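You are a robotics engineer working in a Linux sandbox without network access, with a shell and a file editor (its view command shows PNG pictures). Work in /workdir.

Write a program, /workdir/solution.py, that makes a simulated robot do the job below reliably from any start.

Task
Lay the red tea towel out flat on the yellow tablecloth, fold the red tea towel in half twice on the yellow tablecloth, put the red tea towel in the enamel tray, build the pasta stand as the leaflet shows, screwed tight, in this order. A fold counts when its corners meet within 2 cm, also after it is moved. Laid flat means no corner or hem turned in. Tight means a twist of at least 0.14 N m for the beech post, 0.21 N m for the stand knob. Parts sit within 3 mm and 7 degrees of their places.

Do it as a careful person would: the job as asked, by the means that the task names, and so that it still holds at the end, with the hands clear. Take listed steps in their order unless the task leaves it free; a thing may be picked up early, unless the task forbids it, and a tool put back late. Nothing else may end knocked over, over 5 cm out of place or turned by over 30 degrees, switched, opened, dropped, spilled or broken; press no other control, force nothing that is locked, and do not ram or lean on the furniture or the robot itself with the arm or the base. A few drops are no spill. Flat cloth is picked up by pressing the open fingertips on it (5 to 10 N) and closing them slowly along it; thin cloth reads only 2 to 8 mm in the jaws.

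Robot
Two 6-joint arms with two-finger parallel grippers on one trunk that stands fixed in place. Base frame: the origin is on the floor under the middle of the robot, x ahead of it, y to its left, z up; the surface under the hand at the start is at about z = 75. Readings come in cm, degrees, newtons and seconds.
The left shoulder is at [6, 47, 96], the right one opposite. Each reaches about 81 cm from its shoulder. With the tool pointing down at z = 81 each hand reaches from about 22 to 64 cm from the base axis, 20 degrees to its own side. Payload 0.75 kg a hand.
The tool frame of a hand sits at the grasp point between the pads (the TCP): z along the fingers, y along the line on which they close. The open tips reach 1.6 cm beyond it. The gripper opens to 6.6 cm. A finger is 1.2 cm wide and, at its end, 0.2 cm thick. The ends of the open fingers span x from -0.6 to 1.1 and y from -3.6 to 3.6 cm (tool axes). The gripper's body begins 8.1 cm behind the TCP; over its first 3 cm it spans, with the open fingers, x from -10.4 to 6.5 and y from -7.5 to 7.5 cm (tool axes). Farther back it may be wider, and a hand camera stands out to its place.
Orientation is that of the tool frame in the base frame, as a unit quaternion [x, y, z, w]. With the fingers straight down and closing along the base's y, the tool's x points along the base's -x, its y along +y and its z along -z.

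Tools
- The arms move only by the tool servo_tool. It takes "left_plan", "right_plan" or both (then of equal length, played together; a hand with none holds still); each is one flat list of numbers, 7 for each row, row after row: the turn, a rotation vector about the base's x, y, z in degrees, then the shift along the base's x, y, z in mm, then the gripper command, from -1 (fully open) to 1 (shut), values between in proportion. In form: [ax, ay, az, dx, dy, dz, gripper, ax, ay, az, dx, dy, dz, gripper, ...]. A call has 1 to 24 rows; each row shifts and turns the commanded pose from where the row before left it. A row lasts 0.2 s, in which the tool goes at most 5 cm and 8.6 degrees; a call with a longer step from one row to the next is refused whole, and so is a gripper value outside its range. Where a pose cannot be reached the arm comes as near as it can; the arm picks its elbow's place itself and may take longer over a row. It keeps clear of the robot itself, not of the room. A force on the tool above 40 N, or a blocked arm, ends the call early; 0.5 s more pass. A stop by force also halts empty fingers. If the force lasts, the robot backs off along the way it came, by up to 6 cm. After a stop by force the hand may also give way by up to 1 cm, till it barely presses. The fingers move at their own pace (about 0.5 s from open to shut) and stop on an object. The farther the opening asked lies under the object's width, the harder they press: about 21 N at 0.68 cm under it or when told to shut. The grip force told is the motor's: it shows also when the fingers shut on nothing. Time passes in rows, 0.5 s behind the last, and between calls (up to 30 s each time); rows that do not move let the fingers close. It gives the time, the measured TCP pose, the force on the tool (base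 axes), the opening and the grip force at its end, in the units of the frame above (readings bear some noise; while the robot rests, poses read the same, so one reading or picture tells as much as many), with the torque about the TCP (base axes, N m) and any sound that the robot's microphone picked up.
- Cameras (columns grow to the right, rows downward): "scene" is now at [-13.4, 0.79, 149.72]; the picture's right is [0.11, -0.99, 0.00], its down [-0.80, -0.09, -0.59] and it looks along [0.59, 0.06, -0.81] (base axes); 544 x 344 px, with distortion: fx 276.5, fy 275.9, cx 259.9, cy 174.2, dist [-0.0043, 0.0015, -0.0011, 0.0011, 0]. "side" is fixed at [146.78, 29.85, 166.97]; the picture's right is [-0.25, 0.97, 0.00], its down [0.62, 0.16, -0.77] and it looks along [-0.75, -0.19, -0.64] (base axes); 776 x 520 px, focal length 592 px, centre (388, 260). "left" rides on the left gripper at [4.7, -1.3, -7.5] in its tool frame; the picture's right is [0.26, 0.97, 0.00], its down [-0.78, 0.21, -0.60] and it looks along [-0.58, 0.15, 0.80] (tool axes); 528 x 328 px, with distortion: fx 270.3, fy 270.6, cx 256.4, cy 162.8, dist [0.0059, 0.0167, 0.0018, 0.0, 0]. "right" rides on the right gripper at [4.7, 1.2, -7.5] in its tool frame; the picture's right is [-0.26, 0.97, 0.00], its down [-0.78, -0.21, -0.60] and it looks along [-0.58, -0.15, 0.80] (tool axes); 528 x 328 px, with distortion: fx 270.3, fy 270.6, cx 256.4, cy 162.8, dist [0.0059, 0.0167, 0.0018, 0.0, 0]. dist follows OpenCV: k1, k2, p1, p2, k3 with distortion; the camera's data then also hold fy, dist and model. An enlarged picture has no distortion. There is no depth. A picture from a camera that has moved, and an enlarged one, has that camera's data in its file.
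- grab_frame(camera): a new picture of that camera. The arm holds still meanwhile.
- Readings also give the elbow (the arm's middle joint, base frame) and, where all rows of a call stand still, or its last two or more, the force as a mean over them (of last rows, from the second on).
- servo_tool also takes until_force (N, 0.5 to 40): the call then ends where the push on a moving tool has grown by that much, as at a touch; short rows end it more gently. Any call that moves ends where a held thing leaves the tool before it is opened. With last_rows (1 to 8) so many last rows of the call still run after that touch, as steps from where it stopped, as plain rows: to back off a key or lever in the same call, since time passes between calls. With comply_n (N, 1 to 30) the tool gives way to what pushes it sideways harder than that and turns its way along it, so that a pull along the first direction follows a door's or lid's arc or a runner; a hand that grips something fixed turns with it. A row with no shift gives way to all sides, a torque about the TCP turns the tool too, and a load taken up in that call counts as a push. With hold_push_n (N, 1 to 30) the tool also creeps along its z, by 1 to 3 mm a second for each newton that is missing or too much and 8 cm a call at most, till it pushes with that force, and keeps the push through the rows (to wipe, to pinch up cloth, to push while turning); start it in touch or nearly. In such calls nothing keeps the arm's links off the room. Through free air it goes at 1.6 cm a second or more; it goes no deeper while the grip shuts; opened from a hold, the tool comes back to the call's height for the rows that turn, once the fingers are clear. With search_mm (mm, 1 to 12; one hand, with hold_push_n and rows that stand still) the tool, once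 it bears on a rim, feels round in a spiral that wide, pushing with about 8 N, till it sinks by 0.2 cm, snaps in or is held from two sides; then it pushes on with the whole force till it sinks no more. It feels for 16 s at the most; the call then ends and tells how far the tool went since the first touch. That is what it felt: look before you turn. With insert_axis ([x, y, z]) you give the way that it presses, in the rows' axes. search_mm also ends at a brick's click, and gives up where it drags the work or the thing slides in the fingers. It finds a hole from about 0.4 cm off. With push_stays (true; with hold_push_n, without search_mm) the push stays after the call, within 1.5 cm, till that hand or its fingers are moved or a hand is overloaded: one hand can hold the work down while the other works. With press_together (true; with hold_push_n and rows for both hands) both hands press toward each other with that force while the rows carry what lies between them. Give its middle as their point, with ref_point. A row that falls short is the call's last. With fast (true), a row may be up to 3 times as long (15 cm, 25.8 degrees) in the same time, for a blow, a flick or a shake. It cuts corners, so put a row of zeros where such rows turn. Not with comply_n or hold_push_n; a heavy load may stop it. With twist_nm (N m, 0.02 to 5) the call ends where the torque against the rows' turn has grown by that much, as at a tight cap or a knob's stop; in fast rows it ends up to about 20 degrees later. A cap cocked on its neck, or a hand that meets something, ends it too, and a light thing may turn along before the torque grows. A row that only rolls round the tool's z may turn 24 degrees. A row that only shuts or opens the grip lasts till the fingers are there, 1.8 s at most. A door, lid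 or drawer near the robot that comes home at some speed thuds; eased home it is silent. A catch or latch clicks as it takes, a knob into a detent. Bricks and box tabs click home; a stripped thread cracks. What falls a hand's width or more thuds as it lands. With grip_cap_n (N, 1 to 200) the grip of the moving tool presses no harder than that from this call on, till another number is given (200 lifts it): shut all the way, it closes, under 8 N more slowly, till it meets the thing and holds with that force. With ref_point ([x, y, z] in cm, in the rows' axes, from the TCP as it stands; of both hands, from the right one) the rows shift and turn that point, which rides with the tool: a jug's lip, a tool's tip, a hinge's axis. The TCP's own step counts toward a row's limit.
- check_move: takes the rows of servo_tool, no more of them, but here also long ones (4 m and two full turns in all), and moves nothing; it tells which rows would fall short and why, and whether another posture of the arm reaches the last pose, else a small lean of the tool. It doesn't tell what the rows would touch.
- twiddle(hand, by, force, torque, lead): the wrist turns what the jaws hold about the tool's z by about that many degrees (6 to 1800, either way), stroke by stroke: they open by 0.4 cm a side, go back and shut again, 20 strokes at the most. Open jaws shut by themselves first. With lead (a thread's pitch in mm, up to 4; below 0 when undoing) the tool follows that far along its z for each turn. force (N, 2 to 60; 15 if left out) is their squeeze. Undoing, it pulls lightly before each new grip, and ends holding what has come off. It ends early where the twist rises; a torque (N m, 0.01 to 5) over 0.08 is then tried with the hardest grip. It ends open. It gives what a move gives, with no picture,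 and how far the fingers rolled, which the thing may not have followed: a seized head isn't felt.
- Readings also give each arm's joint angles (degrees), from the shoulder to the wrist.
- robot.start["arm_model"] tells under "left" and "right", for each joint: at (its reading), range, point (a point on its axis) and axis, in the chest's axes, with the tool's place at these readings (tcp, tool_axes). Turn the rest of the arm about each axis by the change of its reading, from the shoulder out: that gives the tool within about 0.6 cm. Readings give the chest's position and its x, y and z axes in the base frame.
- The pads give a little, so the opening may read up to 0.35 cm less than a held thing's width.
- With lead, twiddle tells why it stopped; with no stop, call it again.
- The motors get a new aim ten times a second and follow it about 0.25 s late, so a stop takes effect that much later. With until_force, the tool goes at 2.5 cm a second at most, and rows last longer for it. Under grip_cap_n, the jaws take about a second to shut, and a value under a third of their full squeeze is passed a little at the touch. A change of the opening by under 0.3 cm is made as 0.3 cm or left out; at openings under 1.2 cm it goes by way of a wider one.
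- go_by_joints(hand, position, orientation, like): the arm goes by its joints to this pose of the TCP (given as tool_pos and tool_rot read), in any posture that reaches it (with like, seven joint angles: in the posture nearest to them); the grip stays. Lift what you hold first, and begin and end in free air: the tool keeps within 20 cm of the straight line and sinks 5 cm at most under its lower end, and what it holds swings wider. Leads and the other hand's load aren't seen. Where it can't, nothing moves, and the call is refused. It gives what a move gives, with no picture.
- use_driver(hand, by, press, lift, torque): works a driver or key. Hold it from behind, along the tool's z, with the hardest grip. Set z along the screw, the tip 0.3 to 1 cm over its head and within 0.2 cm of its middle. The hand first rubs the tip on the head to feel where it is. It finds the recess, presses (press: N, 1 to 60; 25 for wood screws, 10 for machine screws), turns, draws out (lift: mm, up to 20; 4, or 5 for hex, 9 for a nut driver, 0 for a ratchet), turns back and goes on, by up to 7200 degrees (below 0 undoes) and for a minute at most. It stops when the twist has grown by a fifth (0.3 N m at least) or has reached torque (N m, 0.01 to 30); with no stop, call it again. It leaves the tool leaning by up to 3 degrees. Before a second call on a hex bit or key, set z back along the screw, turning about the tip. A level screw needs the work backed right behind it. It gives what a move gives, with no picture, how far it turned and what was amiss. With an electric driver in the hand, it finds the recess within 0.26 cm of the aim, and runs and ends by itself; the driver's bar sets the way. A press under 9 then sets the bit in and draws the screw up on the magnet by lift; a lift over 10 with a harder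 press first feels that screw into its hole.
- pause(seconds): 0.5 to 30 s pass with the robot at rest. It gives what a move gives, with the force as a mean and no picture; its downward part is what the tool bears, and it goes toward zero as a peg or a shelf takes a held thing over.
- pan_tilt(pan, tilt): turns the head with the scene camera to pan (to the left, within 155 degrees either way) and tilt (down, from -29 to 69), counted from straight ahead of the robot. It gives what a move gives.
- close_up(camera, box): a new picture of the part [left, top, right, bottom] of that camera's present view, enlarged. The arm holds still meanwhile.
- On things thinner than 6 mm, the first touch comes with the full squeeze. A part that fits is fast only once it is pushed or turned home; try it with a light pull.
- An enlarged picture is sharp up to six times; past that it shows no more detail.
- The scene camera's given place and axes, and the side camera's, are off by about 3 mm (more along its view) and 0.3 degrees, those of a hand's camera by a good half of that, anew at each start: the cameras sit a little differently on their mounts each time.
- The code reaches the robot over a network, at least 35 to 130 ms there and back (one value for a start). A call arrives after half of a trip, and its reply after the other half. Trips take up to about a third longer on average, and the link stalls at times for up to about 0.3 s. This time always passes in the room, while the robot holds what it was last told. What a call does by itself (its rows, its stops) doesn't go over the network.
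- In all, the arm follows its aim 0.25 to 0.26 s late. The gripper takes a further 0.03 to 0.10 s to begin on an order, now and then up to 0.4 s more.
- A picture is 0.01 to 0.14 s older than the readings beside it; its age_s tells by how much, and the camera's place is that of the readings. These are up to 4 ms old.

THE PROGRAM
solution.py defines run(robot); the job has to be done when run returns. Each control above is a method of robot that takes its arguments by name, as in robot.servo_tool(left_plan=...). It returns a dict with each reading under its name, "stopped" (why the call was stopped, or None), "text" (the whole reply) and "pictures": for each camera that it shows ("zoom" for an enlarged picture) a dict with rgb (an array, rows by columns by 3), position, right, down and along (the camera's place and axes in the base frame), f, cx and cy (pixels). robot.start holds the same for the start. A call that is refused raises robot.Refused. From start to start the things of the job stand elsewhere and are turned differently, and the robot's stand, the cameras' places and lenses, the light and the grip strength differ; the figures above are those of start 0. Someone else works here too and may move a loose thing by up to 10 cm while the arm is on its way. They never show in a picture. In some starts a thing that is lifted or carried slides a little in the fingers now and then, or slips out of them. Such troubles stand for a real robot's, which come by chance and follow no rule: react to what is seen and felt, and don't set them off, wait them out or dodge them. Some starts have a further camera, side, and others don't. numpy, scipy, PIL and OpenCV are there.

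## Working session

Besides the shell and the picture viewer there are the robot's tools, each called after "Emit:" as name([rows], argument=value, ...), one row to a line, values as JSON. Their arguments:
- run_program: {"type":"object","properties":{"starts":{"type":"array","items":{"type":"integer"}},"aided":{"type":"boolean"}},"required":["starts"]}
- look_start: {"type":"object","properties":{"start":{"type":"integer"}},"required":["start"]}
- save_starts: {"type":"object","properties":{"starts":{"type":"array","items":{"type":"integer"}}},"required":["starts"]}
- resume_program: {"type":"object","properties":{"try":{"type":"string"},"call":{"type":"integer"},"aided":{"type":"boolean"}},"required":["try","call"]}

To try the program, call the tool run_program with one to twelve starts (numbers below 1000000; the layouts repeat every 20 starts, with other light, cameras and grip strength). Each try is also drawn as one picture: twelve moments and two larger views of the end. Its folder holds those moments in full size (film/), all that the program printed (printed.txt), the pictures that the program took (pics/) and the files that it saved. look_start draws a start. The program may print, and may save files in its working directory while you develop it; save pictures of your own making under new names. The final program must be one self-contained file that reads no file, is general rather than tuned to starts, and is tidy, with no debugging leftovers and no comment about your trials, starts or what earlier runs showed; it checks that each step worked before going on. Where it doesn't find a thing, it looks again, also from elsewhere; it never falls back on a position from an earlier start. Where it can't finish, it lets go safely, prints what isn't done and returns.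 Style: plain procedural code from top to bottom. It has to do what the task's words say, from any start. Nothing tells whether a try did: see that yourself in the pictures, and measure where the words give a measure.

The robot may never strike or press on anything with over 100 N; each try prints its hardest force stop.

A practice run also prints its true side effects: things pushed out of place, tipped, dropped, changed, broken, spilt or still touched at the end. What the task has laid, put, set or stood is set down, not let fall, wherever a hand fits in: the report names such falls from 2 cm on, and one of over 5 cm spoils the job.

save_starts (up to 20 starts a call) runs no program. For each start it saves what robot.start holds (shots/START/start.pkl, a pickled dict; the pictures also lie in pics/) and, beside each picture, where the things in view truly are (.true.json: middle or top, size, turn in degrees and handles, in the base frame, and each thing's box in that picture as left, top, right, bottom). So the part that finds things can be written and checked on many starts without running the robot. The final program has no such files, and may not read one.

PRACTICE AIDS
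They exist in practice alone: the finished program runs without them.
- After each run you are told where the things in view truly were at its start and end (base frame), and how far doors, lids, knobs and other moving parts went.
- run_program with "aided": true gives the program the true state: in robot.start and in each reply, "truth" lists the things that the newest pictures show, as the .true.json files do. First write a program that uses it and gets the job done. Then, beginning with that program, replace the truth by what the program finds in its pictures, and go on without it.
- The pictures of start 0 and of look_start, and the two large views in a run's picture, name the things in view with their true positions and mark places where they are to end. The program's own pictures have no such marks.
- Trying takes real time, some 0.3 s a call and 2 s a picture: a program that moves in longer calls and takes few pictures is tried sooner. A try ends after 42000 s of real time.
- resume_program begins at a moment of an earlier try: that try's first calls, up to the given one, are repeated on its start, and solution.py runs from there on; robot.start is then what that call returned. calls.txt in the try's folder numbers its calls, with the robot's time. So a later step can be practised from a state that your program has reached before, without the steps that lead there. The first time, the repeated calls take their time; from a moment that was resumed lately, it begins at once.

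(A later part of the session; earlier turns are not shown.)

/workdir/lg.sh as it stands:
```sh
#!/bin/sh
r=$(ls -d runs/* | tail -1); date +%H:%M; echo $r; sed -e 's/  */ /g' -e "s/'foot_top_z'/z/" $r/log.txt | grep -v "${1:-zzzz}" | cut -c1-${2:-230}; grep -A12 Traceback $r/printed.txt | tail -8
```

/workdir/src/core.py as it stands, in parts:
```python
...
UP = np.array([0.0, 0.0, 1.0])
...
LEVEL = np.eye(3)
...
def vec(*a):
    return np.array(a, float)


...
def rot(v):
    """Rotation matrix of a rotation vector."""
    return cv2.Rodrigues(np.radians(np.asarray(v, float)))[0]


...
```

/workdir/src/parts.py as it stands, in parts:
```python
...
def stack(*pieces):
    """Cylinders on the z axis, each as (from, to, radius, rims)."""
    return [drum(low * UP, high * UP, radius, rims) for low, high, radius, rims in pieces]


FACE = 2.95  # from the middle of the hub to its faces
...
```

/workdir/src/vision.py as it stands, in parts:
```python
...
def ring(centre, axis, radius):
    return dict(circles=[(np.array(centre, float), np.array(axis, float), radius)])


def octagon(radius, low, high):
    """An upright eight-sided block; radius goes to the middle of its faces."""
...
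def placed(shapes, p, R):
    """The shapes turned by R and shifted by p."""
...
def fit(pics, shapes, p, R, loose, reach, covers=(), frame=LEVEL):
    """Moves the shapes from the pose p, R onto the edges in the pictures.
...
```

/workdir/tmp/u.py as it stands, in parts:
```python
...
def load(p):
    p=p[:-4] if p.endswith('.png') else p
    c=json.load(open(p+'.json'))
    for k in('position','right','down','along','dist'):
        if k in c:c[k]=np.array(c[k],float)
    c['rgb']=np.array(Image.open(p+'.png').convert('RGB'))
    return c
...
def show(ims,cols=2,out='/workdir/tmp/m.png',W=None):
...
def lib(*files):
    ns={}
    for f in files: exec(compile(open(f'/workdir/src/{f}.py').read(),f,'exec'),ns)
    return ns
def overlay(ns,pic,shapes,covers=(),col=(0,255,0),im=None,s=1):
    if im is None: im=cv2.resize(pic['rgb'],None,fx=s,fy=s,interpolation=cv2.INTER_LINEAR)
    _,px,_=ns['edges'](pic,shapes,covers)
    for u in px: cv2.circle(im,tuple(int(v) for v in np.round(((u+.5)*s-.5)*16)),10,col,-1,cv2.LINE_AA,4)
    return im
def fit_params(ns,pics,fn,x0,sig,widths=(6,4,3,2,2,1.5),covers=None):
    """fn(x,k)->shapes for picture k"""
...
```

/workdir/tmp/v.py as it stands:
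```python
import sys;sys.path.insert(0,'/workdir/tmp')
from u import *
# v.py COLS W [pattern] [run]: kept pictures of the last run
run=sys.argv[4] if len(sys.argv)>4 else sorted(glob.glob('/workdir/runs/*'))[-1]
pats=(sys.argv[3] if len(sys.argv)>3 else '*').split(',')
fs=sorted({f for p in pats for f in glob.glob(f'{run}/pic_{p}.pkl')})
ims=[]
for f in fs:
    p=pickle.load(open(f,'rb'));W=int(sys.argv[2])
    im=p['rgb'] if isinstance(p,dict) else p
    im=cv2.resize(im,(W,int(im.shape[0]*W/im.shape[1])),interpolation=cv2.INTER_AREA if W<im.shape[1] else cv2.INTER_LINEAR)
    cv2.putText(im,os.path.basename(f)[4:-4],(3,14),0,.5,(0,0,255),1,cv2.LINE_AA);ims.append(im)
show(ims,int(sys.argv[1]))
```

```bash
cd /workdir && ./lg.sh zzz 190
```

```text
11:06
runs/045_start0
[233#170 216] spot hub [34.69 5.52 75.9 ] [-0.26 0.18 0. ] [-0. -0. 0.35] 0.92
[243#178 239] take hub [0.09 0.01 0.03] [ 0.05 0.2 -0.24] [-3.18 5.07 0.68] 5.83
[252#181 264] reg scene [0.13 0.08 0.08] 0.0 0.9
[252#182 266] reg right [0.11 0.32 0.19] -0.0 0.73
[252#183 267] reg left [-0.08 -0.04 0.02] 0.0 0.93
[252#183 270] held hub [ 0.31 -0.36 27.03] by [-0.08 -0.01 0.15] at [ 0.04 -0.01 2.11] axis [ 0. 0.01 -1. ] tilt 0.69 0.72
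[264#191 304] reg scene [0.11 0.07 0.08] 0.0 1.0
[264#192 305] reg right [0.12 0.33 0.18] 0.0 0.93
[264#193 307] reg left [-0.06 -0.02 0.01] 0.0 0.91
[264#193 309] held hub [ 0.04 0.02 24.61] by [-0.04 0.01 -0.01] at [-0. -0. 2.1] axis [ 0.02 -0. -1. ] tilt 1.14 0.79
[269#194 324] down left [42. 20.7 99.1] t0.45 o5.83 F[1. 0.3 2.4]
[269#195 324] reg scene [-0.04 -0.01 0.04] 0.0 0.88
[269#196 326] reg right [0.11 0.26 0.19] 0.0 0.87
[269#197 326] reg left [-0.08 -0.04 -0.04] 0.0 0.8
[269#197 329] held hub [-0.02 0.01 23.67] by [-0.05 -0.02 -0.05] at [-0.05 -0.03 2.06] axis [ 0.03 0.02 -1. ] tilt 1.64 0.68
[269#197 329] true walnut hub [42.3 20.85 99.8 ] {'yaw': -50.0, 'tilt': 0, z: [98.7, 100.9]}
[274#198 341] home left [42. 20.7 97.6] t0.09 o5.83 F[ 3.3 -1.4 14.4]
[277#201 347] stand [42.17 20.92 75.35] [-0.15 -0.03 0.35] 39.57 0.92
[277#202 348] true walnut hub [42.3 20.95 98.3 ] {'yaw': -51.0, 'tilt': 0, z: [97.2, 99.4]}
[277#202 348] true beech post [42.3 20.95 89.1 ] {'yaw': 154.0, 'tilt': 0, z: [77.2, 100.9]}
[277#202 348] checkpoint hub
[280#204 355] spot washer [ 49.31 -12.43 76.7 ] [-0.24 0.31 0. ] [ 0. -0. 0.] 0.95
[290#212 370] take washer [-0.08 0.03 -0.01] [-0.1 0.11 0.24] [ 2.16 1.59 -0.68] 2.45
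[296#215 386] down [-0.24 -0.22 0.06] [-4. -7.7 7.4]
[297#216 391] down [-0.23 -0.21 0.06] [-4.6 -9.2 9.2]
[301#218 404] true brass washer [34.7 5.15 76.1 ] {'yaw': -70.0, 'tilt': 0, z: [75.9, 76.3]}
[306#219 411] checkpoint w1
[311#222 419] spot washer [34.69 5.13 75.9 ] [-0.01 0.01 -0. ] [-0. 0. -0.] 0.89
[321#230 436] take washer [ 0.01 -0.05 -0.05] [0.02 0.09 0.1 ] [-3.91 5.13 1.44] 2.45
[330#233 462] reg scene [ 0.02 -0.01 0.33] 39.53 0.92
[330#234 463] reg right [ 0.05 -0.03 0.25] 39.28 0.94
[330#235 465] reg left [-0.01 0.04 0.16] 39.44 0.94
[330#235 465] held washer [ 0.45 -0.75 27.03] by [-0.04 -0. 0.24] at [ 0.14 -0. 1.99] axis [-0.01 -0. -1. ] tilt 0.96 0.91
[339#243 490] reg scene [ 0.02 -0.01 0.33] 39.53 0.97
[339#244 491] reg right [ 0.05 -0.04 0.25] 39.26 0.94
[339#245 492] reg left [-0.03 0. 0.19] 39.44 0.95
[339#245 493] held washer [-0.04 -0.11 26.23] by [-0.01 0.01 -0.03] at [0.14 0. 1.96] axis [-0.02 -0. -1. ] tilt 0.87 0.91
[347#252 512] reg scene [ 0.02 -0.01 0.33] 39.52 0.97
[347#253 514] reg right [ 0.04 -0.04 0.25] 39.26 0.94
[347#254 515] reg left [-0.02 -0. 0.16] 39.5 0.95
[347#254 515] held washer [ 0.03 0.02 26.13] by [ 0.03 -0.02 0.04] at [ 0.16 -0.01 2.01] axis [-0.04 0.01 -1. ] tilt 1.49 0.9
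[349#256 520] reg scene [ 0.02 -0.01 0.32] 39.52 0.97
[349#257 521] reg right [ 0.04 -0.04 0.25] 39.25 0.93
[349#258 523] reg left [-0.03 0.03 0.17] 39.45 0.97
[349#258 523] held washer [-0.01 0.01 26.11] by [-0. 0.01 0.04] at [0.16 0. 2.05] axis [-0.06 0.01 -1. ] tilt 1.45 0.81
[353#262 537] reg scene [ 0.02 -0.01 0.32] 39.52 0.97
[353#263 538] reg right [ 0.04 -0.04 0.25] 39.24 0.93
[353#264 540] reg left [-0.03 0.01 0.19] 39.57 0.95
[353#264 540] held washer [-0.05 -0.03 26.29] by [ 0.03 -0.01 -0.07] at [ 0.19 -0. 1.98] axis [-0. -0.01 -1. ] tilt 3.63 0.87
[356#265 547] down left [ 42. 20.9 100.7] t0.57 o2.45 F[ 4.2 -4. 1.6]
[356#266 548] reg scene [ 0.02 -0.01 0.33] 39.52 0.93
[356#267 550] reg right [ 0.04 -0.04 0.25] 39.27 0.92
[356#268 551] reg left [-0.01 -0. 0.19] 39.56 0.93
[356#268 551] held washer [-0.01 0.1 25.36] by [-0.01 -0.01 -0.02] at [ 0.18 -0.01 1.96] axis [-0. 0. -1.] tilt 3.6 0.91
[356#268 551] true brass washer [ 42.3 21.05 100.7 ] {'yaw': -14.0, 'tilt': 4, z: [100.4, 101.0]}
[359#269 559] home left [42. 20.9 99.6] t0.31 o2.45 F[ 2.6 -3. 13.7]
[362#272 565] true brass washer [42.3 21.05 99.6 ] {'yaw': -14.0, 'tilt': 0, z: [99.4, 99.8]}
[362#272 565] checkpoint washer
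[365#274 570] spot knob [ 49.29 -20.35 75.9 ] [-0.27 0.44 0. ] [-0. 0. -0.] 0.83
[371#279 583] take knob [ 0.07 -0. -0.04] [ 0.34 -0.25 0.04] [-5.59 -3.69 2.77] 2.84
[380#284 605] down [-0.19 -0.15 -0.05] [-3.2 -6.3 3.7]
[383#286 612] true stand knob [34.8 5.25 77.4 ] {'yaw': -60.0, 'tilt': 0, z: [75.9, 79.0]}
[393#290 628] spot knob [34.72 5.19 75.9 ] [-0.03 0.01 0. ] [ 0. -0. -0.] 0.95
[403#298 647] take knob [-0.22 -0.08 0.06] [ 0.2 -0.21 0.3 ] [ 3.68 -4.29 0.3 ] 2.81
[412#301 666] reg scene [0.02 0.01 0.33] 39.78 0.9
[412#302 667] reg right [ 0.05 -0.05 0.24] 39.4 0.85
[412#303 669] reg left [-0.01 0. 0.17] 39.55 0.79
[412#303 671] held knob [ 0.42 -0.44 27.04] by [-0.2 -0.06 0.12] at [ 0.22 -0.06 2.86] axis [ 0.12 0.02 -0.99] tilt 7.77 0.65
[423#311 689] reg scene [0.03 0. 0.32] 39.75 0.94
[423#312 691] reg right [ 0.05 -0.06 0.25] 39.37 0.87
[423#313 692] reg left [-0.02 0.02 0.2 ] 39.42 0.73
[423#313 694] held knob [-0.13 -0.03 26.11] by [0.09 0.1 0.03] at [0.31 0.04 2.89] axis [ 0.06 -0.03 -1. ] tilt 4.82 0.64
[432#320 709] reg scene [ 0.02 -0. 0.32] 39.75 0.94
[432#321 710] reg right [ 0.05 -0.05 0.25] 39.43 0.85
[432#322 711] reg left [-0. 0.04 0.18] 39.68 0.76
[432#322 713] held knob [-0.06 -0.11 26.23] by [0.1 0. 0.02] at [0.41 0.04 2.92] axis [ 0.01 -0.02 -1. ] tilt 2.59 0.62
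[436#324 719] reg scene [0.03 0. 0.32] 39.76 0.94
[436#325 720] reg right [ 0.05 -0.06 0.25] 39.44 0.86
[436#326 721] reg left [-0.01 0. 0.17] 39.68 0.76
[436#326 723] held knob [ 0.09 -0.06 26.16] by [-0.06 -0.09 0.02] at [ 0.36 -0.05 2.94] axis [ 0.03 0.02 -1. ] tilt 2.75 0.64
[442#330 733] reg scene [ 0.02 -0. 0.33] 39.75 0.93
[442#331 735] reg right [ 0.05 -0.06 0.25] 39.45 0.85
[442#332 736] reg left [-0.02 0.01 0.15] 39.58 0.77
[442#332 738] held knob [ 0.08 0.04 26.23] by [-0.06 -0.03 -0.01] at [ 0.3 -0.09 2.93] axis [ 0.05 0.03 -1. ] tilt 1.27 0.66
[446#333 746] down left [ 42.2 21. 102. ] t1.51 o2.81 F[ 5.3 -4. 2.5]
[446#334 747] reg scene [0.03 0.01 0.32] 39.73 0.94
[446#335 748] reg right [ 0.05 -0.06 0.25] 39.43 0.89
[446#336 750] reg left [-0. 0.01 0.2 ] 39.63 0.78
[446#336 751] held knob [-0.08 -0.02 25.68] by [ 0.14 0. -0. ] at [ 0.43 -0.08 2.93] axis [-0. 0.03 -1. ] tilt 1.92 0.61
[446#336 751] true stand knob [ 42.3 20.95 102.4 ] {'yaw': -6.0, 'tilt': 2, z: [100.7, 104.0]}
[457#344 772] reg scene [ 0.02 -0. 0.32] 39.73 0.95
[457#345 774] reg right [ 0.04 -0.07 0.25] 39.43 0.89
[457#346 775] reg left [-0.01 0.03 0.18] 39.61 0.8
[457#346 776] held knob [ 0.03 0.07 26.12] by [-0.15 0.03 -0.06] at [ 0.28 -0.05 2.87] axis [ 0.09 0.02 -1. ] tilt 5.15 0.6
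[466#353 794] reg scene [0.02 0.01 0.33] 39.75 0.92
[466#354 796] reg right [ 0.04 -0.06 0.26] 39.43 0.89
[466#355 797] reg left [0. 0.02 0.17] 39.47 0.8
[466#355 799] held knob [ 0.01 -0.08 26.07] by [0.06 0.06 0.04] at [0.34 0. 2.91] axis [ 0.05 -0.02 -1. ] tilt 3.45 0.65
[471#358 808] reg scene [ 0.02 -0. 0.33] 39.75 0.95
[471#359 809] reg right [ 0.04 -0.06 0.25] 39.4 0.85
[471#360 811] reg left [-0.02 0.03 0.19] 39.74 0.78
[471#360 813] held knob [-0.02 0.03 26.17] by [-0.03 0.01 -0.02] at [0.31 0.01 2.88] axis [ 0.07 -0.01 -1. ] tilt 1.23 0.59
[480#367 831] reg scene [0.03 0. 0.32] 39.77 0.95
[480#368 832] reg right [ 0.04 -0.06 0.25] 39.4 0.86
[480#369 833] reg left [-0. 0. 0.14] 39.7 0.79
[480#369 835] held knob [-0.19 -0.11 26.28] by [0.07 0.02 0.02] at [0.37 0.03 2.91] axis [ 0.02 -0.02 -1. ] tilt 2.52 0.63
[485#370 842] down left [ 42.1 20.8 102.1] t-0.91 o2.81 F[ 6.8 -2.5 6.7]
[485#371 843] reg scene [ 0.01 -0.02 0.33] 39.74 0.95
[485#372 844] reg right [ 0.04 -0.08 0.25] 39.43 0.89
[485#373 846] reg left [ 0. -0. 0.18] 39.74 0.77
[485#373 847] held knob [-0.07 -0.14 25.84] by [-0.09 -0.02 -0.02] at [0.29 0.01 2.89] axis [ 0.07 -0. -1. ] tilt 0.76 0.61
[485#373 847] true stand knob [ 42.2 20.75 102.5 ] {'yaw': -6.0, 'tilt': 4, z: [100.8, 104.2]}
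[491#377 860] reg scene [ 0.02 -0. 0.32] 39.74 0.94
[491#378 861] reg right [ 0.04 -0.06 0.25] 39.4 0.85
[491#379 862] reg left [-0.02 0.03 0.17] 39.65 0.78
[491#379 864] held knob [-0.07 -0.09 26.23] by [ 0.1 0.01 -0.03] at [0.38 0.02 2.86] axis [ 0.02 -0.02 -1. ] tilt 2.98 0.62
[496#382 872] reg scene [0.02 0.01 0.33] 39.75 0.95
[496#383 873] reg right [ 0.06 -0.06 0.25] 39.37 0.85
[496#384 874] reg left [-0.03 0.01 0.19] 39.7 0.77
[496#384 876] held knob [ 0.06 -0.01 26.13] by [-0.04 -0.09 0.07] at [ 0.34 -0.07 2.93] axis [ 0.04 0.02 -1. ] tilt 2.71 0.69
[505#391 893] reg scene [0.02 0.01 0.32] 39.75 0.94
[505#392 894] reg right [ 0.05 -0.06 0.26] 39.39 0.89
[505#393 896] reg left [-0.01 0.02 0.19] 39.62 0.77
[505#393 897] held knob [-0.03 0.05 26.02] by [0.05 0. 0. ] at [ 0.4 -0.06 2.93] axis [ 0.02 0.02 -1. ] tilt 0.93 0.62
[509#394 905] down left [ 42.1 21. 101.7] t1.12 o2.81 F[ 8.4 -6.2 3.3]
[509#395 906] reg scene [-0.03 0.06 0.32] 39.4 0.96
[509#396 907] reg right [-0. 0.03 0.25] 39.36 0.91
[509#397 909] reg left [-0.08 0.08 0.19] 39.57 0.81
[509#397 911] held knob [ 0.08 0.05 25.31] by [-0.15 -0.1 -0. ] at [ 0.25 -0.16 2.93] axis [ 0.09 0.02 -1. ] tilt 3.31 0.62
[509#397 911] true stand knob [ 42.3 20.95 102. ] {'yaw': -6.0, 'tilt': 0, z: [100.4, 103.5]}
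[512#398 918] home left [ 42.1 21.1 101.6] t0.60 o2.81 F[ 8.4 -6.6 5.1]
[517#399 931] checkpoint k1
[520#401 936] roll -88.75 -88.45 [-0.09, -0.07, 0.01] [-5.3 4. -3. ] [ 42.07 21.6 103.6 ] [-0.81 -2.16 0. ] 4.5
[520#402 938] stand [42.14 20.98 75.18] [-0.03 0.06 0.18] 39.63 0.71
[528#406 955] roll 320 319.77 [0.04, 0.13, 0.0] [ -4.1 2.9 -10. ] [ 41.68 21.33 102.87] [ 0.03 -0.44 0. ] 2.63
[528#407 957] true stand knob [ 42. 21.25 102.4 ] {'yaw': 34.0, 'tilt': 2, z: [100.8, 104.0]}
[528#407 957] true marble foot [41.8 20.65 77.2 ] {'yaw': 111.0, 'tilt': 1, z: [75.3, 79.1]}
[533#409 963] roll -319.28 -318.4 [-0.1, -0.09, 0.05] [-3. 2.3 -2.6] [ 41.79 21.37 102.86] [0.18 0.55 0. ] 4.54
[533#410 965] stand [42.01 20.59 75.19] [-0.13 -0.39 0.19] 52.08 0.29
[542#415 984] roll 320 319.48 [0.0, 0.0, -0.02] [ -3.9 2.5 -10.3] [ 41.87 21.23 103.22] [ 0.22 -0.42 0. ] 2.74
[542#416 985] true stand knob [ 42.1 21.15 102.8 ] {'yaw': 73.0, 'tilt': 2, z: [101.2, 104.4]}
[542#416 985] true marble foot [41.8 20.55 77.6 ] {'yaw': -67.0, 'tilt': 2, z: [75.6, 79.6]}
[547#418 992] roll -321.41 -320.6 [-0.07, -0.11, 0.02] [-3.4 2.1 -3.9] [ 42. 21.17 103.3 ] [0.49 0.84 0. ] 4.54
[547#419 994] stand [41.7 20.61 74.96] [-0.43 -0.37 -0.04] 52.2 0.33
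[557#424 1015] roll 320 319.51 [-0.05, -0.07, 0.02] [ -7.5 5.1 -12.3] [ 41.74 21.45 102.98] [-0.11 -0.59 0. ] 2.7
[557#425 1016] true stand knob [ 42.2 21.35 102.5 ] {'yaw': 118.0, 'tilt': 2, z: [100.9, 104.1]}
[557#425 1016] true marble foot [41.7 20.85 77.3 ] {'yaw': 168.0, 'tilt': 2, z: [75.4, 79.3]}
[562#427 1023] roll -320.79 -320.05 [-0.13, -0.15, -0.02] [-2.8 2.1 -4.4] [ 41.92 21.33 103.09] [0.24 0.48 0. ] 4.5
[562#428 1024] stand [41.62 20.82 75.21] [-0.52 -0.16 0.21] 54.57 0.35
[572#434 1044] roll 320 319.4 [-0.08, -0.02, 0.01] [ -6. 4.5 -11.4] [ 41.77 21.49 102.93] [-0.01 -0.75 0. ] 2.74
[572#435 1045] true stand knob [ 41.9 21.45 102.5 ] {'yaw': 161.0, 'tilt': 2, z: [100.9, 104.1]}
[572#435 1045] true marble foot [41.6 20.85 77.4 ] {'yaw': 49.0, 'tilt': 2, z: [75.5, 79.3]}
[577#437 1052] roll -320.31 -319.42 [-0.13, -0.12, 0.0] [-3. 2.7 -4. ] [ 41.87 21.4 102.98] [0.4 0.58 0. ] 4.54
[577#438 1053] stand [41.66 20.85 75.1 ] [-0.47 -0.12 0.1 ] 49.99 0.23
[587#444 1076] roll 320 319.7 [0.06, 0.08, 0.0] [-2.9 2.2 -9.7] [ 41.75 21.58 102.87] [-0.1 -0.65 0. ] 2.81
[587#445 1076] true stand knob [ 41.8 21.65 102.3 ] {'yaw': -164.0, 'tilt': 1, z: [100.7, 103.9]}
[587#445 1076] true marble foot [41.5 21.05 77.2 ] {'yaw': -69.0, 'tilt': 1, z: [75.3, 79.2]}
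[592#447 1083] roll -320.87 -320.19 [-0.12, -0.13, 0.03] [-1.9 1.8 -4.2] [ 41.86 21.57 102.69] [0.14 0.16 0. ] 4.5
[592#448 1084] stand [41.86 21.09 75.19] [-0.28 0.11 0.19] 50.11 0.27
[602#453 1108] roll 320 320.41 [0.12, 0.17, 0.0] [ 0.2 0.7 -8. ] [ 41.75 21.43 102.8 ] [ 0.07 -0.94 0. ] 2.77
[602#454 1109] true stand knob [ 41.6 21.55 102.1 ] {'yaw': -121.0, 'tilt': 3, z: [100.5, 103.8]}
[602#454 1109] true marble foot [41.8 20.35 77.1 ] {'yaw': 135.0, 'tilt': 3, z: [75.0, 79.3]}
[607#456 1119] roll -320.68 -320.27 [-0.05, -0.12, 0.02] [-2.5 1.3 -3.2] [ 41.77 21.46 102.61] [ 0.09 -0.08 0. ] 4.46
[607#457 1120] stand [41.96 20.55 74.96] [-0.17 -0.43 -0.04] 29.16 0.19
[617#463 1143] roll 320 319.6 [0.06, 0.11, -0.03] [ -4.9 4.1 -11.2] [ 41.77 21.38 102.94] [ 0.09 -0.64 0. ] 2.84
[617#464 1143] true stand knob [ 42.2 21.35 102.2 ] {'yaw': -80.0, 'tilt': 2, z: [100.6, 103.8]}
[617#464 1143] true marble foot [42.2 20.55 77.2 ] {'yaw': 23.0, 'tilt': 2, z: [75.3, 79.2]}
[622#466 1150] roll -320.52 -319.98 [-0.11, -0.1, 0.0] [-2.9 2.6 -2.2] [ 41.97 21.32 102.97] [0.3 0.45 0. ] 4.54
[622#467 1151] stand [42.07 20.5 75.19] [-0.06 -0.47 0.19] 52.76 0.68
[632#473 1171] roll 320 319.54 [0.1, 0.19, -0.05] [-2.2 1.4 -9. ] [ 41.46 21.24 102.81] [-0.23 -0.41 0. ] 2.84
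[632#474 1172] true stand knob [ 41.9 21.15 101.9 ] {'yaw': -41.0, 'tilt': 1, z: [100.4, 103.5]}
[632#474 1172] true marble foot [42.2 20.75 77.1 ] {'yaw': -120.0, 'tilt': 1, z: [75.2, 78.9]}
[637#476 1179] roll -319.91 -319.26 [-0.08, -0.1, -0.01] [-2.7 2.4 -2.5] [ 41.7 21.19 102.87] [0.11 0.8 0. ] 4.46
[637#477 1180] stand [42.05 20.8 75.19] [-0.02 0.29 0.19] 42.97 0.65
[648#483 1202] roll 320 319.29 [0.08, 0.18, 0.01] [-0.5 0.9 -7.6] [ 41.6 21.08 102.97] [ 0.45 -0.7 0. ] 2.81
[648#484 1203] true stand knob [ 41.9 21.05 101.9 ] {'yaw': 0.0, 'tilt': 2, z: [100.3, 103.5]}
[648#484 1203] true marble foot [41.9 20.05 77.1 ] {'yaw': 117.0, 'tilt': 2, z: [75.0, 79.1]}
[652#486 1214] roll -320.86 -320.6 [-0.04, -0.09, -0.02] [-1.6 1.5 -3.8] [ 41.68 21.02 102.81] [0.59 0.28 0. ] 4.5
[652#487 1215] stand [41.73 20.48 75.03] [-0.32 -0.31 0.03] 51.67 0.22
[662#492 1240] roll 320 319.69 [0.0, 0.08, 0.0] [ -5.6 3.6 -10.4] [ 41.61 21.23 102.75] [ 0.43 -0.64 0. ] 2.84
[662#493 1240] true stand knob [ 42.3 21.15 101.7 ] {'yaw': 42.0, 'tilt': 2, z: [100.1, 103.4]}
[662#493 1240] true marble foot [42.3 20.45 77. ] {'yaw': -13.0, 'tilt': 1, z: [75.1, 78.9]}
[667#495 1247] roll -320.32 -319.92 [-0.06, -0.07, 0.01] [-1.2 1.3 -3.1] [ 41.84 21.06 102.74] [0.42 0.5 0. ] 4.54
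[667#496 1248] stand [42.03 20.44 75.19] [-0.02 -0.36 0.19] 60.45 0.65
[678#502 1268] roll 320 319.32 [0.1, 0.14, 0.03] [-4. 1.2 0.4] [ 41.82 20.62 102.38] [ 0.01 -1.35 0. ] 2.84
[678#503 1270] true stand knob [ 42.1 20.55 101.4 ] {'yaw': 84.0, 'tilt': 0, z: [99.9, 103.0]}
[678#503 1270] true marble foot [42. 20.45 76.7 ] {'yaw': -14.0, 'tilt': 0, z: [75.0, 78.4]}
[682#505 1276] roll -320.3 -319.64 [-0.07, -0.13, 0.01] [-3.9 3.4 -3.2] [ 42.09 20.94 101.63] [-0.64 -1.05 0. ] 4.54
[682#506 1278] stand [41.94 20.44 75.18] [-0.09 0. 0.18] 59.7 0.66
[692#512 1295] stopped: servo_tool stopped in row 9 (left hand): the torque grew by the amount asked; the commanded pose is now the measured one
[692#512 1295] roll 320 166.03 [0.08, 0.09, -0.23] [ 1.9 -0.8 4.8] [ 41.85 20.41 102.33] [ 2.5 -0.67 0. ] 2.81
[692#513 1296] true stand knob [ 41.9 20.35 101.4 ] {'yaw': -84.0, 'tilt': 0, z: [99.8, 102.9]}
[692#513 1296] true marble foot [41.9 20.35 76.7 ] {'yaw': -17.0, 'tilt': 0, z: [75.0, 78.4]}
[695#515 1300] roll -5.17 -5.28 [0.0, 0.01, -0.01] [-0.4 0.4 -0.2] [ 41.88 20.51 102.33] [ 2.2 -0.52 0. ] 4.5
[695#516 1301] stand [41.77 20.41 75.17] [-0.17 -0.03 0.17] 62.01 0.7
[701#521 1310] true marble foot [41.9 20.35 76.7 ] {'yaw': -17.0, 'tilt': 0, z: [75.0, 78.4]}
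[701#521 1310] true beech post [41.9 20.35 89.1 ] {'yaw': -93.0, 'tilt': 0, z: [77.2, 100.9]}
[701#521 1310] true stand knob [ 41.9 20.35 101.4 ] {'yaw': -84.0, 'tilt': 0, z: [99.8, 102.9]}
[703#522 1315] pressed left [ 41.6 20.5 101.1] t0.09 o2.81 F[ 5.2 -3.1 7.8]
[710#523 1334] stopped: servo_tool stopped in row 17 (left hand): the torque grew by the amount asked; the commanded pose is now the measured one
[710#523 1334] roll 36 22.25 [0.12, 0.18, -0.1] [ 2.9 -2.6 5.7] [ 41.76 20.3 102.57] [2.08 2.55 0. ] 2.81
[710#523 1334] | left_contact_force: [2.9, -2.6, 5.7] left_moment: [0.12, 0.18, -0.1] left_opening: 2.81 left_grasp_force: 21.1 stops so far: 1 stopped in row 17 (left hand): the torque grew
[710#524 1335] true marble foot [41.9 20.35 76.7 ] {'yaw': -17.0, 'tilt': 0, z: [75.0, 78.4]}
[710#524 1335] true beech post [41.9 20.35 89.1 ] {'yaw': -105.0, 'tilt': 0, z: [77.2, 100.9]}
[710#524 1335] true stand knob [ 41.9 20.35 101.4 ] {'yaw': -97.0, 'tilt': 0, z: [99.8, 102.9]}
[710#524 1335] checkpoint knob
[713#526 1339] roll -71.35 -71.86 [-0.11, -0.14, -0.02] [-5.1 4.6 -3.6] [ 41.62 20.43 102.85] [0.83 2.77 0. ] 4.5
[713#527 1340] stand [41.74 20.4 75.19] [-0.03 -0.01 0.19] 49.73 0.83
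[720#532 1353] roll 44.97 44.1 [0.11, 0.12, 0.15] [ 0.8 -2.3 2.1] [ 42.03 20.29 102.41] [ 1.21 -0.06 0. ] 2.81
[720#533 1354] stand [41.68 20.45 75.2 ] [-0.06 0.05 0.2 ] 3.21 0.81
[720#533 1354] checkpoint r0
[725#535 1369] spot rod 6 [36.21 -1.92 77.1 ] [-0.34 0.35 0. ] [-0. 0. 0.52] 0.9
[734#542 1394] take rod 6 [ 0.01 -0.03 0.05] [-0.19 -0.13 -0.37] [-1.15 -2.79 1.84] 0.86
[738#544 1406] held rod 6 [-8.44 -9.26 22.07] by [-0.17 -0.03 0.18] at [-2.26 -0.03 3.17] axis [-0.72 -0. 0.69] tilt 93.04 0.78
[738#544 1406] true drying rod [33.1 11.05 97.1 ] {'yaw': -42.0, 'tilt': 88, z: [96.3, 97.9]}
[746#552 1431] reg scene [-0.04 -0.07 0.37] 2.97 0.92
[746#553 1433] reg left [ 0. -0.02 0.15] 2.93 0.79
[746#553 1433] held rod 6 [-7.21 -7.96 22.81] by [ 0.19 0.2 -0.02] at [-2.07 0.17 3.15] axis [-0.72 -0.01 0.69] tilt 90.71 0.87
[746#553 1433] off [ 0.32 -0.29 0.03] 0.82
[754#560 1455] reg scene [-0.1 -0.1 0.41] 2.98 0.91
[754#561 1456] reg left [ 0.01 -0.02 0.15] 2.94 0.81
[754#561 1456] held rod 6 [-7.12 -7.93 23.06] by [-0.03 0.01 -0.03] at [-2.1 0.18 3.13] axis [-0.72 -0.02 0.7 ] tilt 90.37 0.86
[754#561 1456] off [ 0.1 -0.09 0.07] 0.51
[761#568 1477] reg scene [-0.1 -0.1 0.41] 2.99 0.89
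[761#569 1479] reg left [ 0.01 -0.02 0.15] 2.95 0.8
[761#569 1479] held rod 6 [-6.98 -7.77 23.41] by [ 0.02 -0.03 0.03] at [-2.08 0.15 3.15] axis [-0.72 -0.02 0.7 ] tilt 89.97 0.86
[761#569 1479] off [-0.2 0.18 0.05] 0.2
[768#576 1500] reg scene [-0.1 -0.1 0.41] 2.97 0.91
[768#577 1502] reg left [ 0.01 -0.02 0.15] 2.95 0.8
[768#577 1502] held rod 6 [-7.06 -7.86 23.18] by [-0. 0. -0.01] at [-2.09 0.15 3.14] axis [-0.72 -0.02 0.7 ] tilt 90.12 0.86
[768#577 1502] off [-0.01 0.01 0.05] 0.27
[771#578 1509] in left [ 41.7 20.4 100.8] t-1.00 o2.81 F[ 1.9 -1.7 3.6] right [33.2 10.8 98.1] t1.04 o0.86 F[ -5.5 -12.8 -0.7]
[771#579 1510] depth 0.15 -2.5
[771#579 1510] true drying rod [35. 12.85 98.8 ] {'yaw': -41.0, 'tilt': 92, z: [97.9, 99.6]}
[771#579 1510] true walnut hub [41.8 20.45 98.3 ] {'yaw': 48.0, 'tilt': 0, z: [97.2, 99.4]}
[772#580 1515] in left [ 42. 20.8 100.8] t-0.55 o2.81 F[2.4 0.8 5.3] right [33.3 11.2 97.6] t0.99 o0.9 F[ -6.2 -14.2 -2.1]
[772#581 1516] depth 0.6 -2.5
[772#581 1516] true drying rod [35.2 13.25 98.4 ] {'yaw': -41.0, 'tilt': 95, z: [97.1, 99.7]}
[772#581 1516] true walnut hub [42. 20.75 98.4 ] {'yaw': 48.0, 'tilt': 1, z: [97.2, 99.6]}
[774#582 1522] in left [ 42.2 21.2 100.7] t-0.14 o2.81 F[ 2.6 3.7 10.4] right [33.5 11.7 97.1] t1.00 o0.9 F[-11.1 -19.2 -2.7]
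[774#583 1523] depth 1.07 -2.5
[774#583 1523] true drying rod [35.3 13.65 98.2 ] {'yaw': -41.0, 'tilt': 98, z: [96.5, 99.8]}
[774#583 1523] true walnut hub [42.2 21.05 98.5 ] {'yaw': 48.0, 'tilt': 2, z: [97.3, 99.7]}
[776#584 1529] in left [ 42.4 21.5 100.8] t0.20 o2.81 F[3.9 4.8 9.9] right [33.7 12.2 96.5] t0.74 o0.9 F[-12.8 -20.6 -4.5]
[776#585 1530] depth 1.58 -2.5
[776#585 1530] true drying rod [35.5 14.05 97.7 ] {'yaw': -39.0, 'tilt': 103, z: [95.5, 99.9]}
[776#585 1530] true walnut hub [42.4 21.35 98.6 ] {'yaw': 48.0, 'tilt': 2, z: [97.3, 99.8]}
[778#586 1536] in left [ 42.5 21.6 100.8] t0.31 o2.81 F[ 4.3 5.6 10.6] right [34.1 12.6 95.5] t0.70 o0.9 F[-12.3 -21.7 -6.2]
[778#587 1537] depth 2.16 -2.5
[778#587 1537] true drying rod [35.8 14.35 97. ] {'yaw': -37.0, 'tilt': 109, z: [94.0, 100.0]}
[778#587 1537] true walnut hub [42.5 21.45 98.6 ] {'yaw': 48.0, 'tilt': 3, z: [97.3, 99.8]}
[781#590 1547] checkpoint r1
```

```bash
cd /workdir
python3 tmp/v.py 4 390 '0301_*,0302_*,0303_*,0407_*,0524_*,0576_*,0577_*,0587_*'
```

```text
(no output)
```

View /workdir/tmp/m.png

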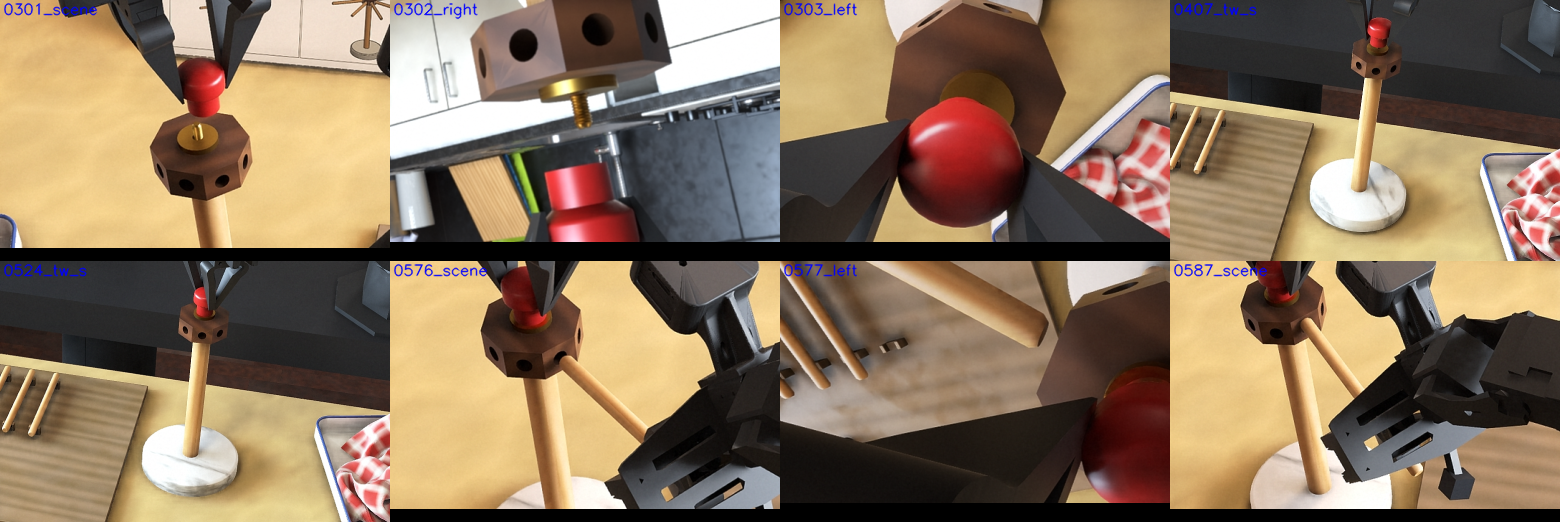

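```bash
cd /workdir && cat > tmp/t18.py <<'E'
import sys;sys.path.insert(0,'/workdir/tmp')
from u import *
np.set_printoptions(precision=2,suppress=True)
ns=lib('core','vision','parts');globals().update(ns)
run='runs/045_start0/'
L=lambda f:pickle.load(open(glob.glob(run+f'pic_{f}_*.pkl')[0],'rb'))
f=vec(42.17,20.92,75)
pics=[L('0301'),L('0302'),L('0303'),L('0290'),L('0274')]
def knob(r1=.95,z1=1.2,r2=1.5,z2=1.55,z3=2.5,r4=1.3,z4=2.85): return stack((0,z1,r1,(1,0)),(z2,z3,r2,(0,0)))
ims=[]
def fn(x,k): return placed(stack((0,x[4],x[3],(1,1)),(x[6],2.4,x[5],(1,0))),x[:3],LEVEL)
x,s,r=fit_params(ns,pics[1:2],fn,[*(f+vec(.45,-.45,27.3)),.95,1.2,1.5,1.55],[.3,.3,.3,.1,.2,.01,.2],(12,8,6,4,3,2,2));print(x[:3]-f,x[3:],s[3:],r)
ims.append(overlay(ns,pics[1],fn(x,0)))
def fn2(x,k): return placed([octagon(FACE,0,2.2)]+stack((2.2,2.2+x[4],1.3,(1,1)),(2.65,x[5],x[6],(0,1))),x[:3],rot(x[3]*UP))
y,s,r=fit_params(ns,pics[1:2],fn2,[*(f+vec(.05,-.05,22.3)),39.4,.4,3.7,.3],[.3,.3,.3,2,.1,.2,.1]);print(y[:3]-f,y[3:],r)
ims[0]=overlay(ns,pics[1],fn2(y,0),im=ims[0])
pic=L('0190') if 0 else pickle.load(open('runs/044_start0/pic_0190_g_right.pkl','rb'))
def fn3(x,k): return placed(stack((-8,0,1.1,(0,1)),(0,x[3],x[4],(0,1))),x[:3],LEVEL)
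y,s,r=fit_params(ns,[pic],fn3,[42.4,20.95,97.25,2.0,.6],[.3,.3,.3,.2,.1]);print(y,r)
ims.append(overlay(ns,pic,fn3(y,0)))
for k,p in ((0,f+vec(.45,-.45,27.35)),(3,vec(34.72,5.19,75.9))):
    q=fit([pics[k]],knob(),p,LEVEL,(.3,.3,.3*(k==0),0,0,0),.5);print(q[0]-p,q[2]);ims.append(overlay(ns,pics[k],placed(knob()+[ring(2.55*UP,UP,1.48)],q[0],LEVEL)))
show(ims,2,W=600)
E
python3 tmp/t18.py
```

```text
[ 0.18 -0.85 27.18] [0.98 1.21 1.51 1.66] [0.01 0.01 0.01 0.02] 0.5142029230795916
[ 0.06 -0.03 22.29] [39.36  0.4   3.7   0.24] 0.3807162945803254
[42.47 21.11 97.27  2.14  0.59] 0.37262888093896923
[-0.14 -0.09 -0.13] 1.0
[ 0.06 -0.01  0.  ] 1.0
```

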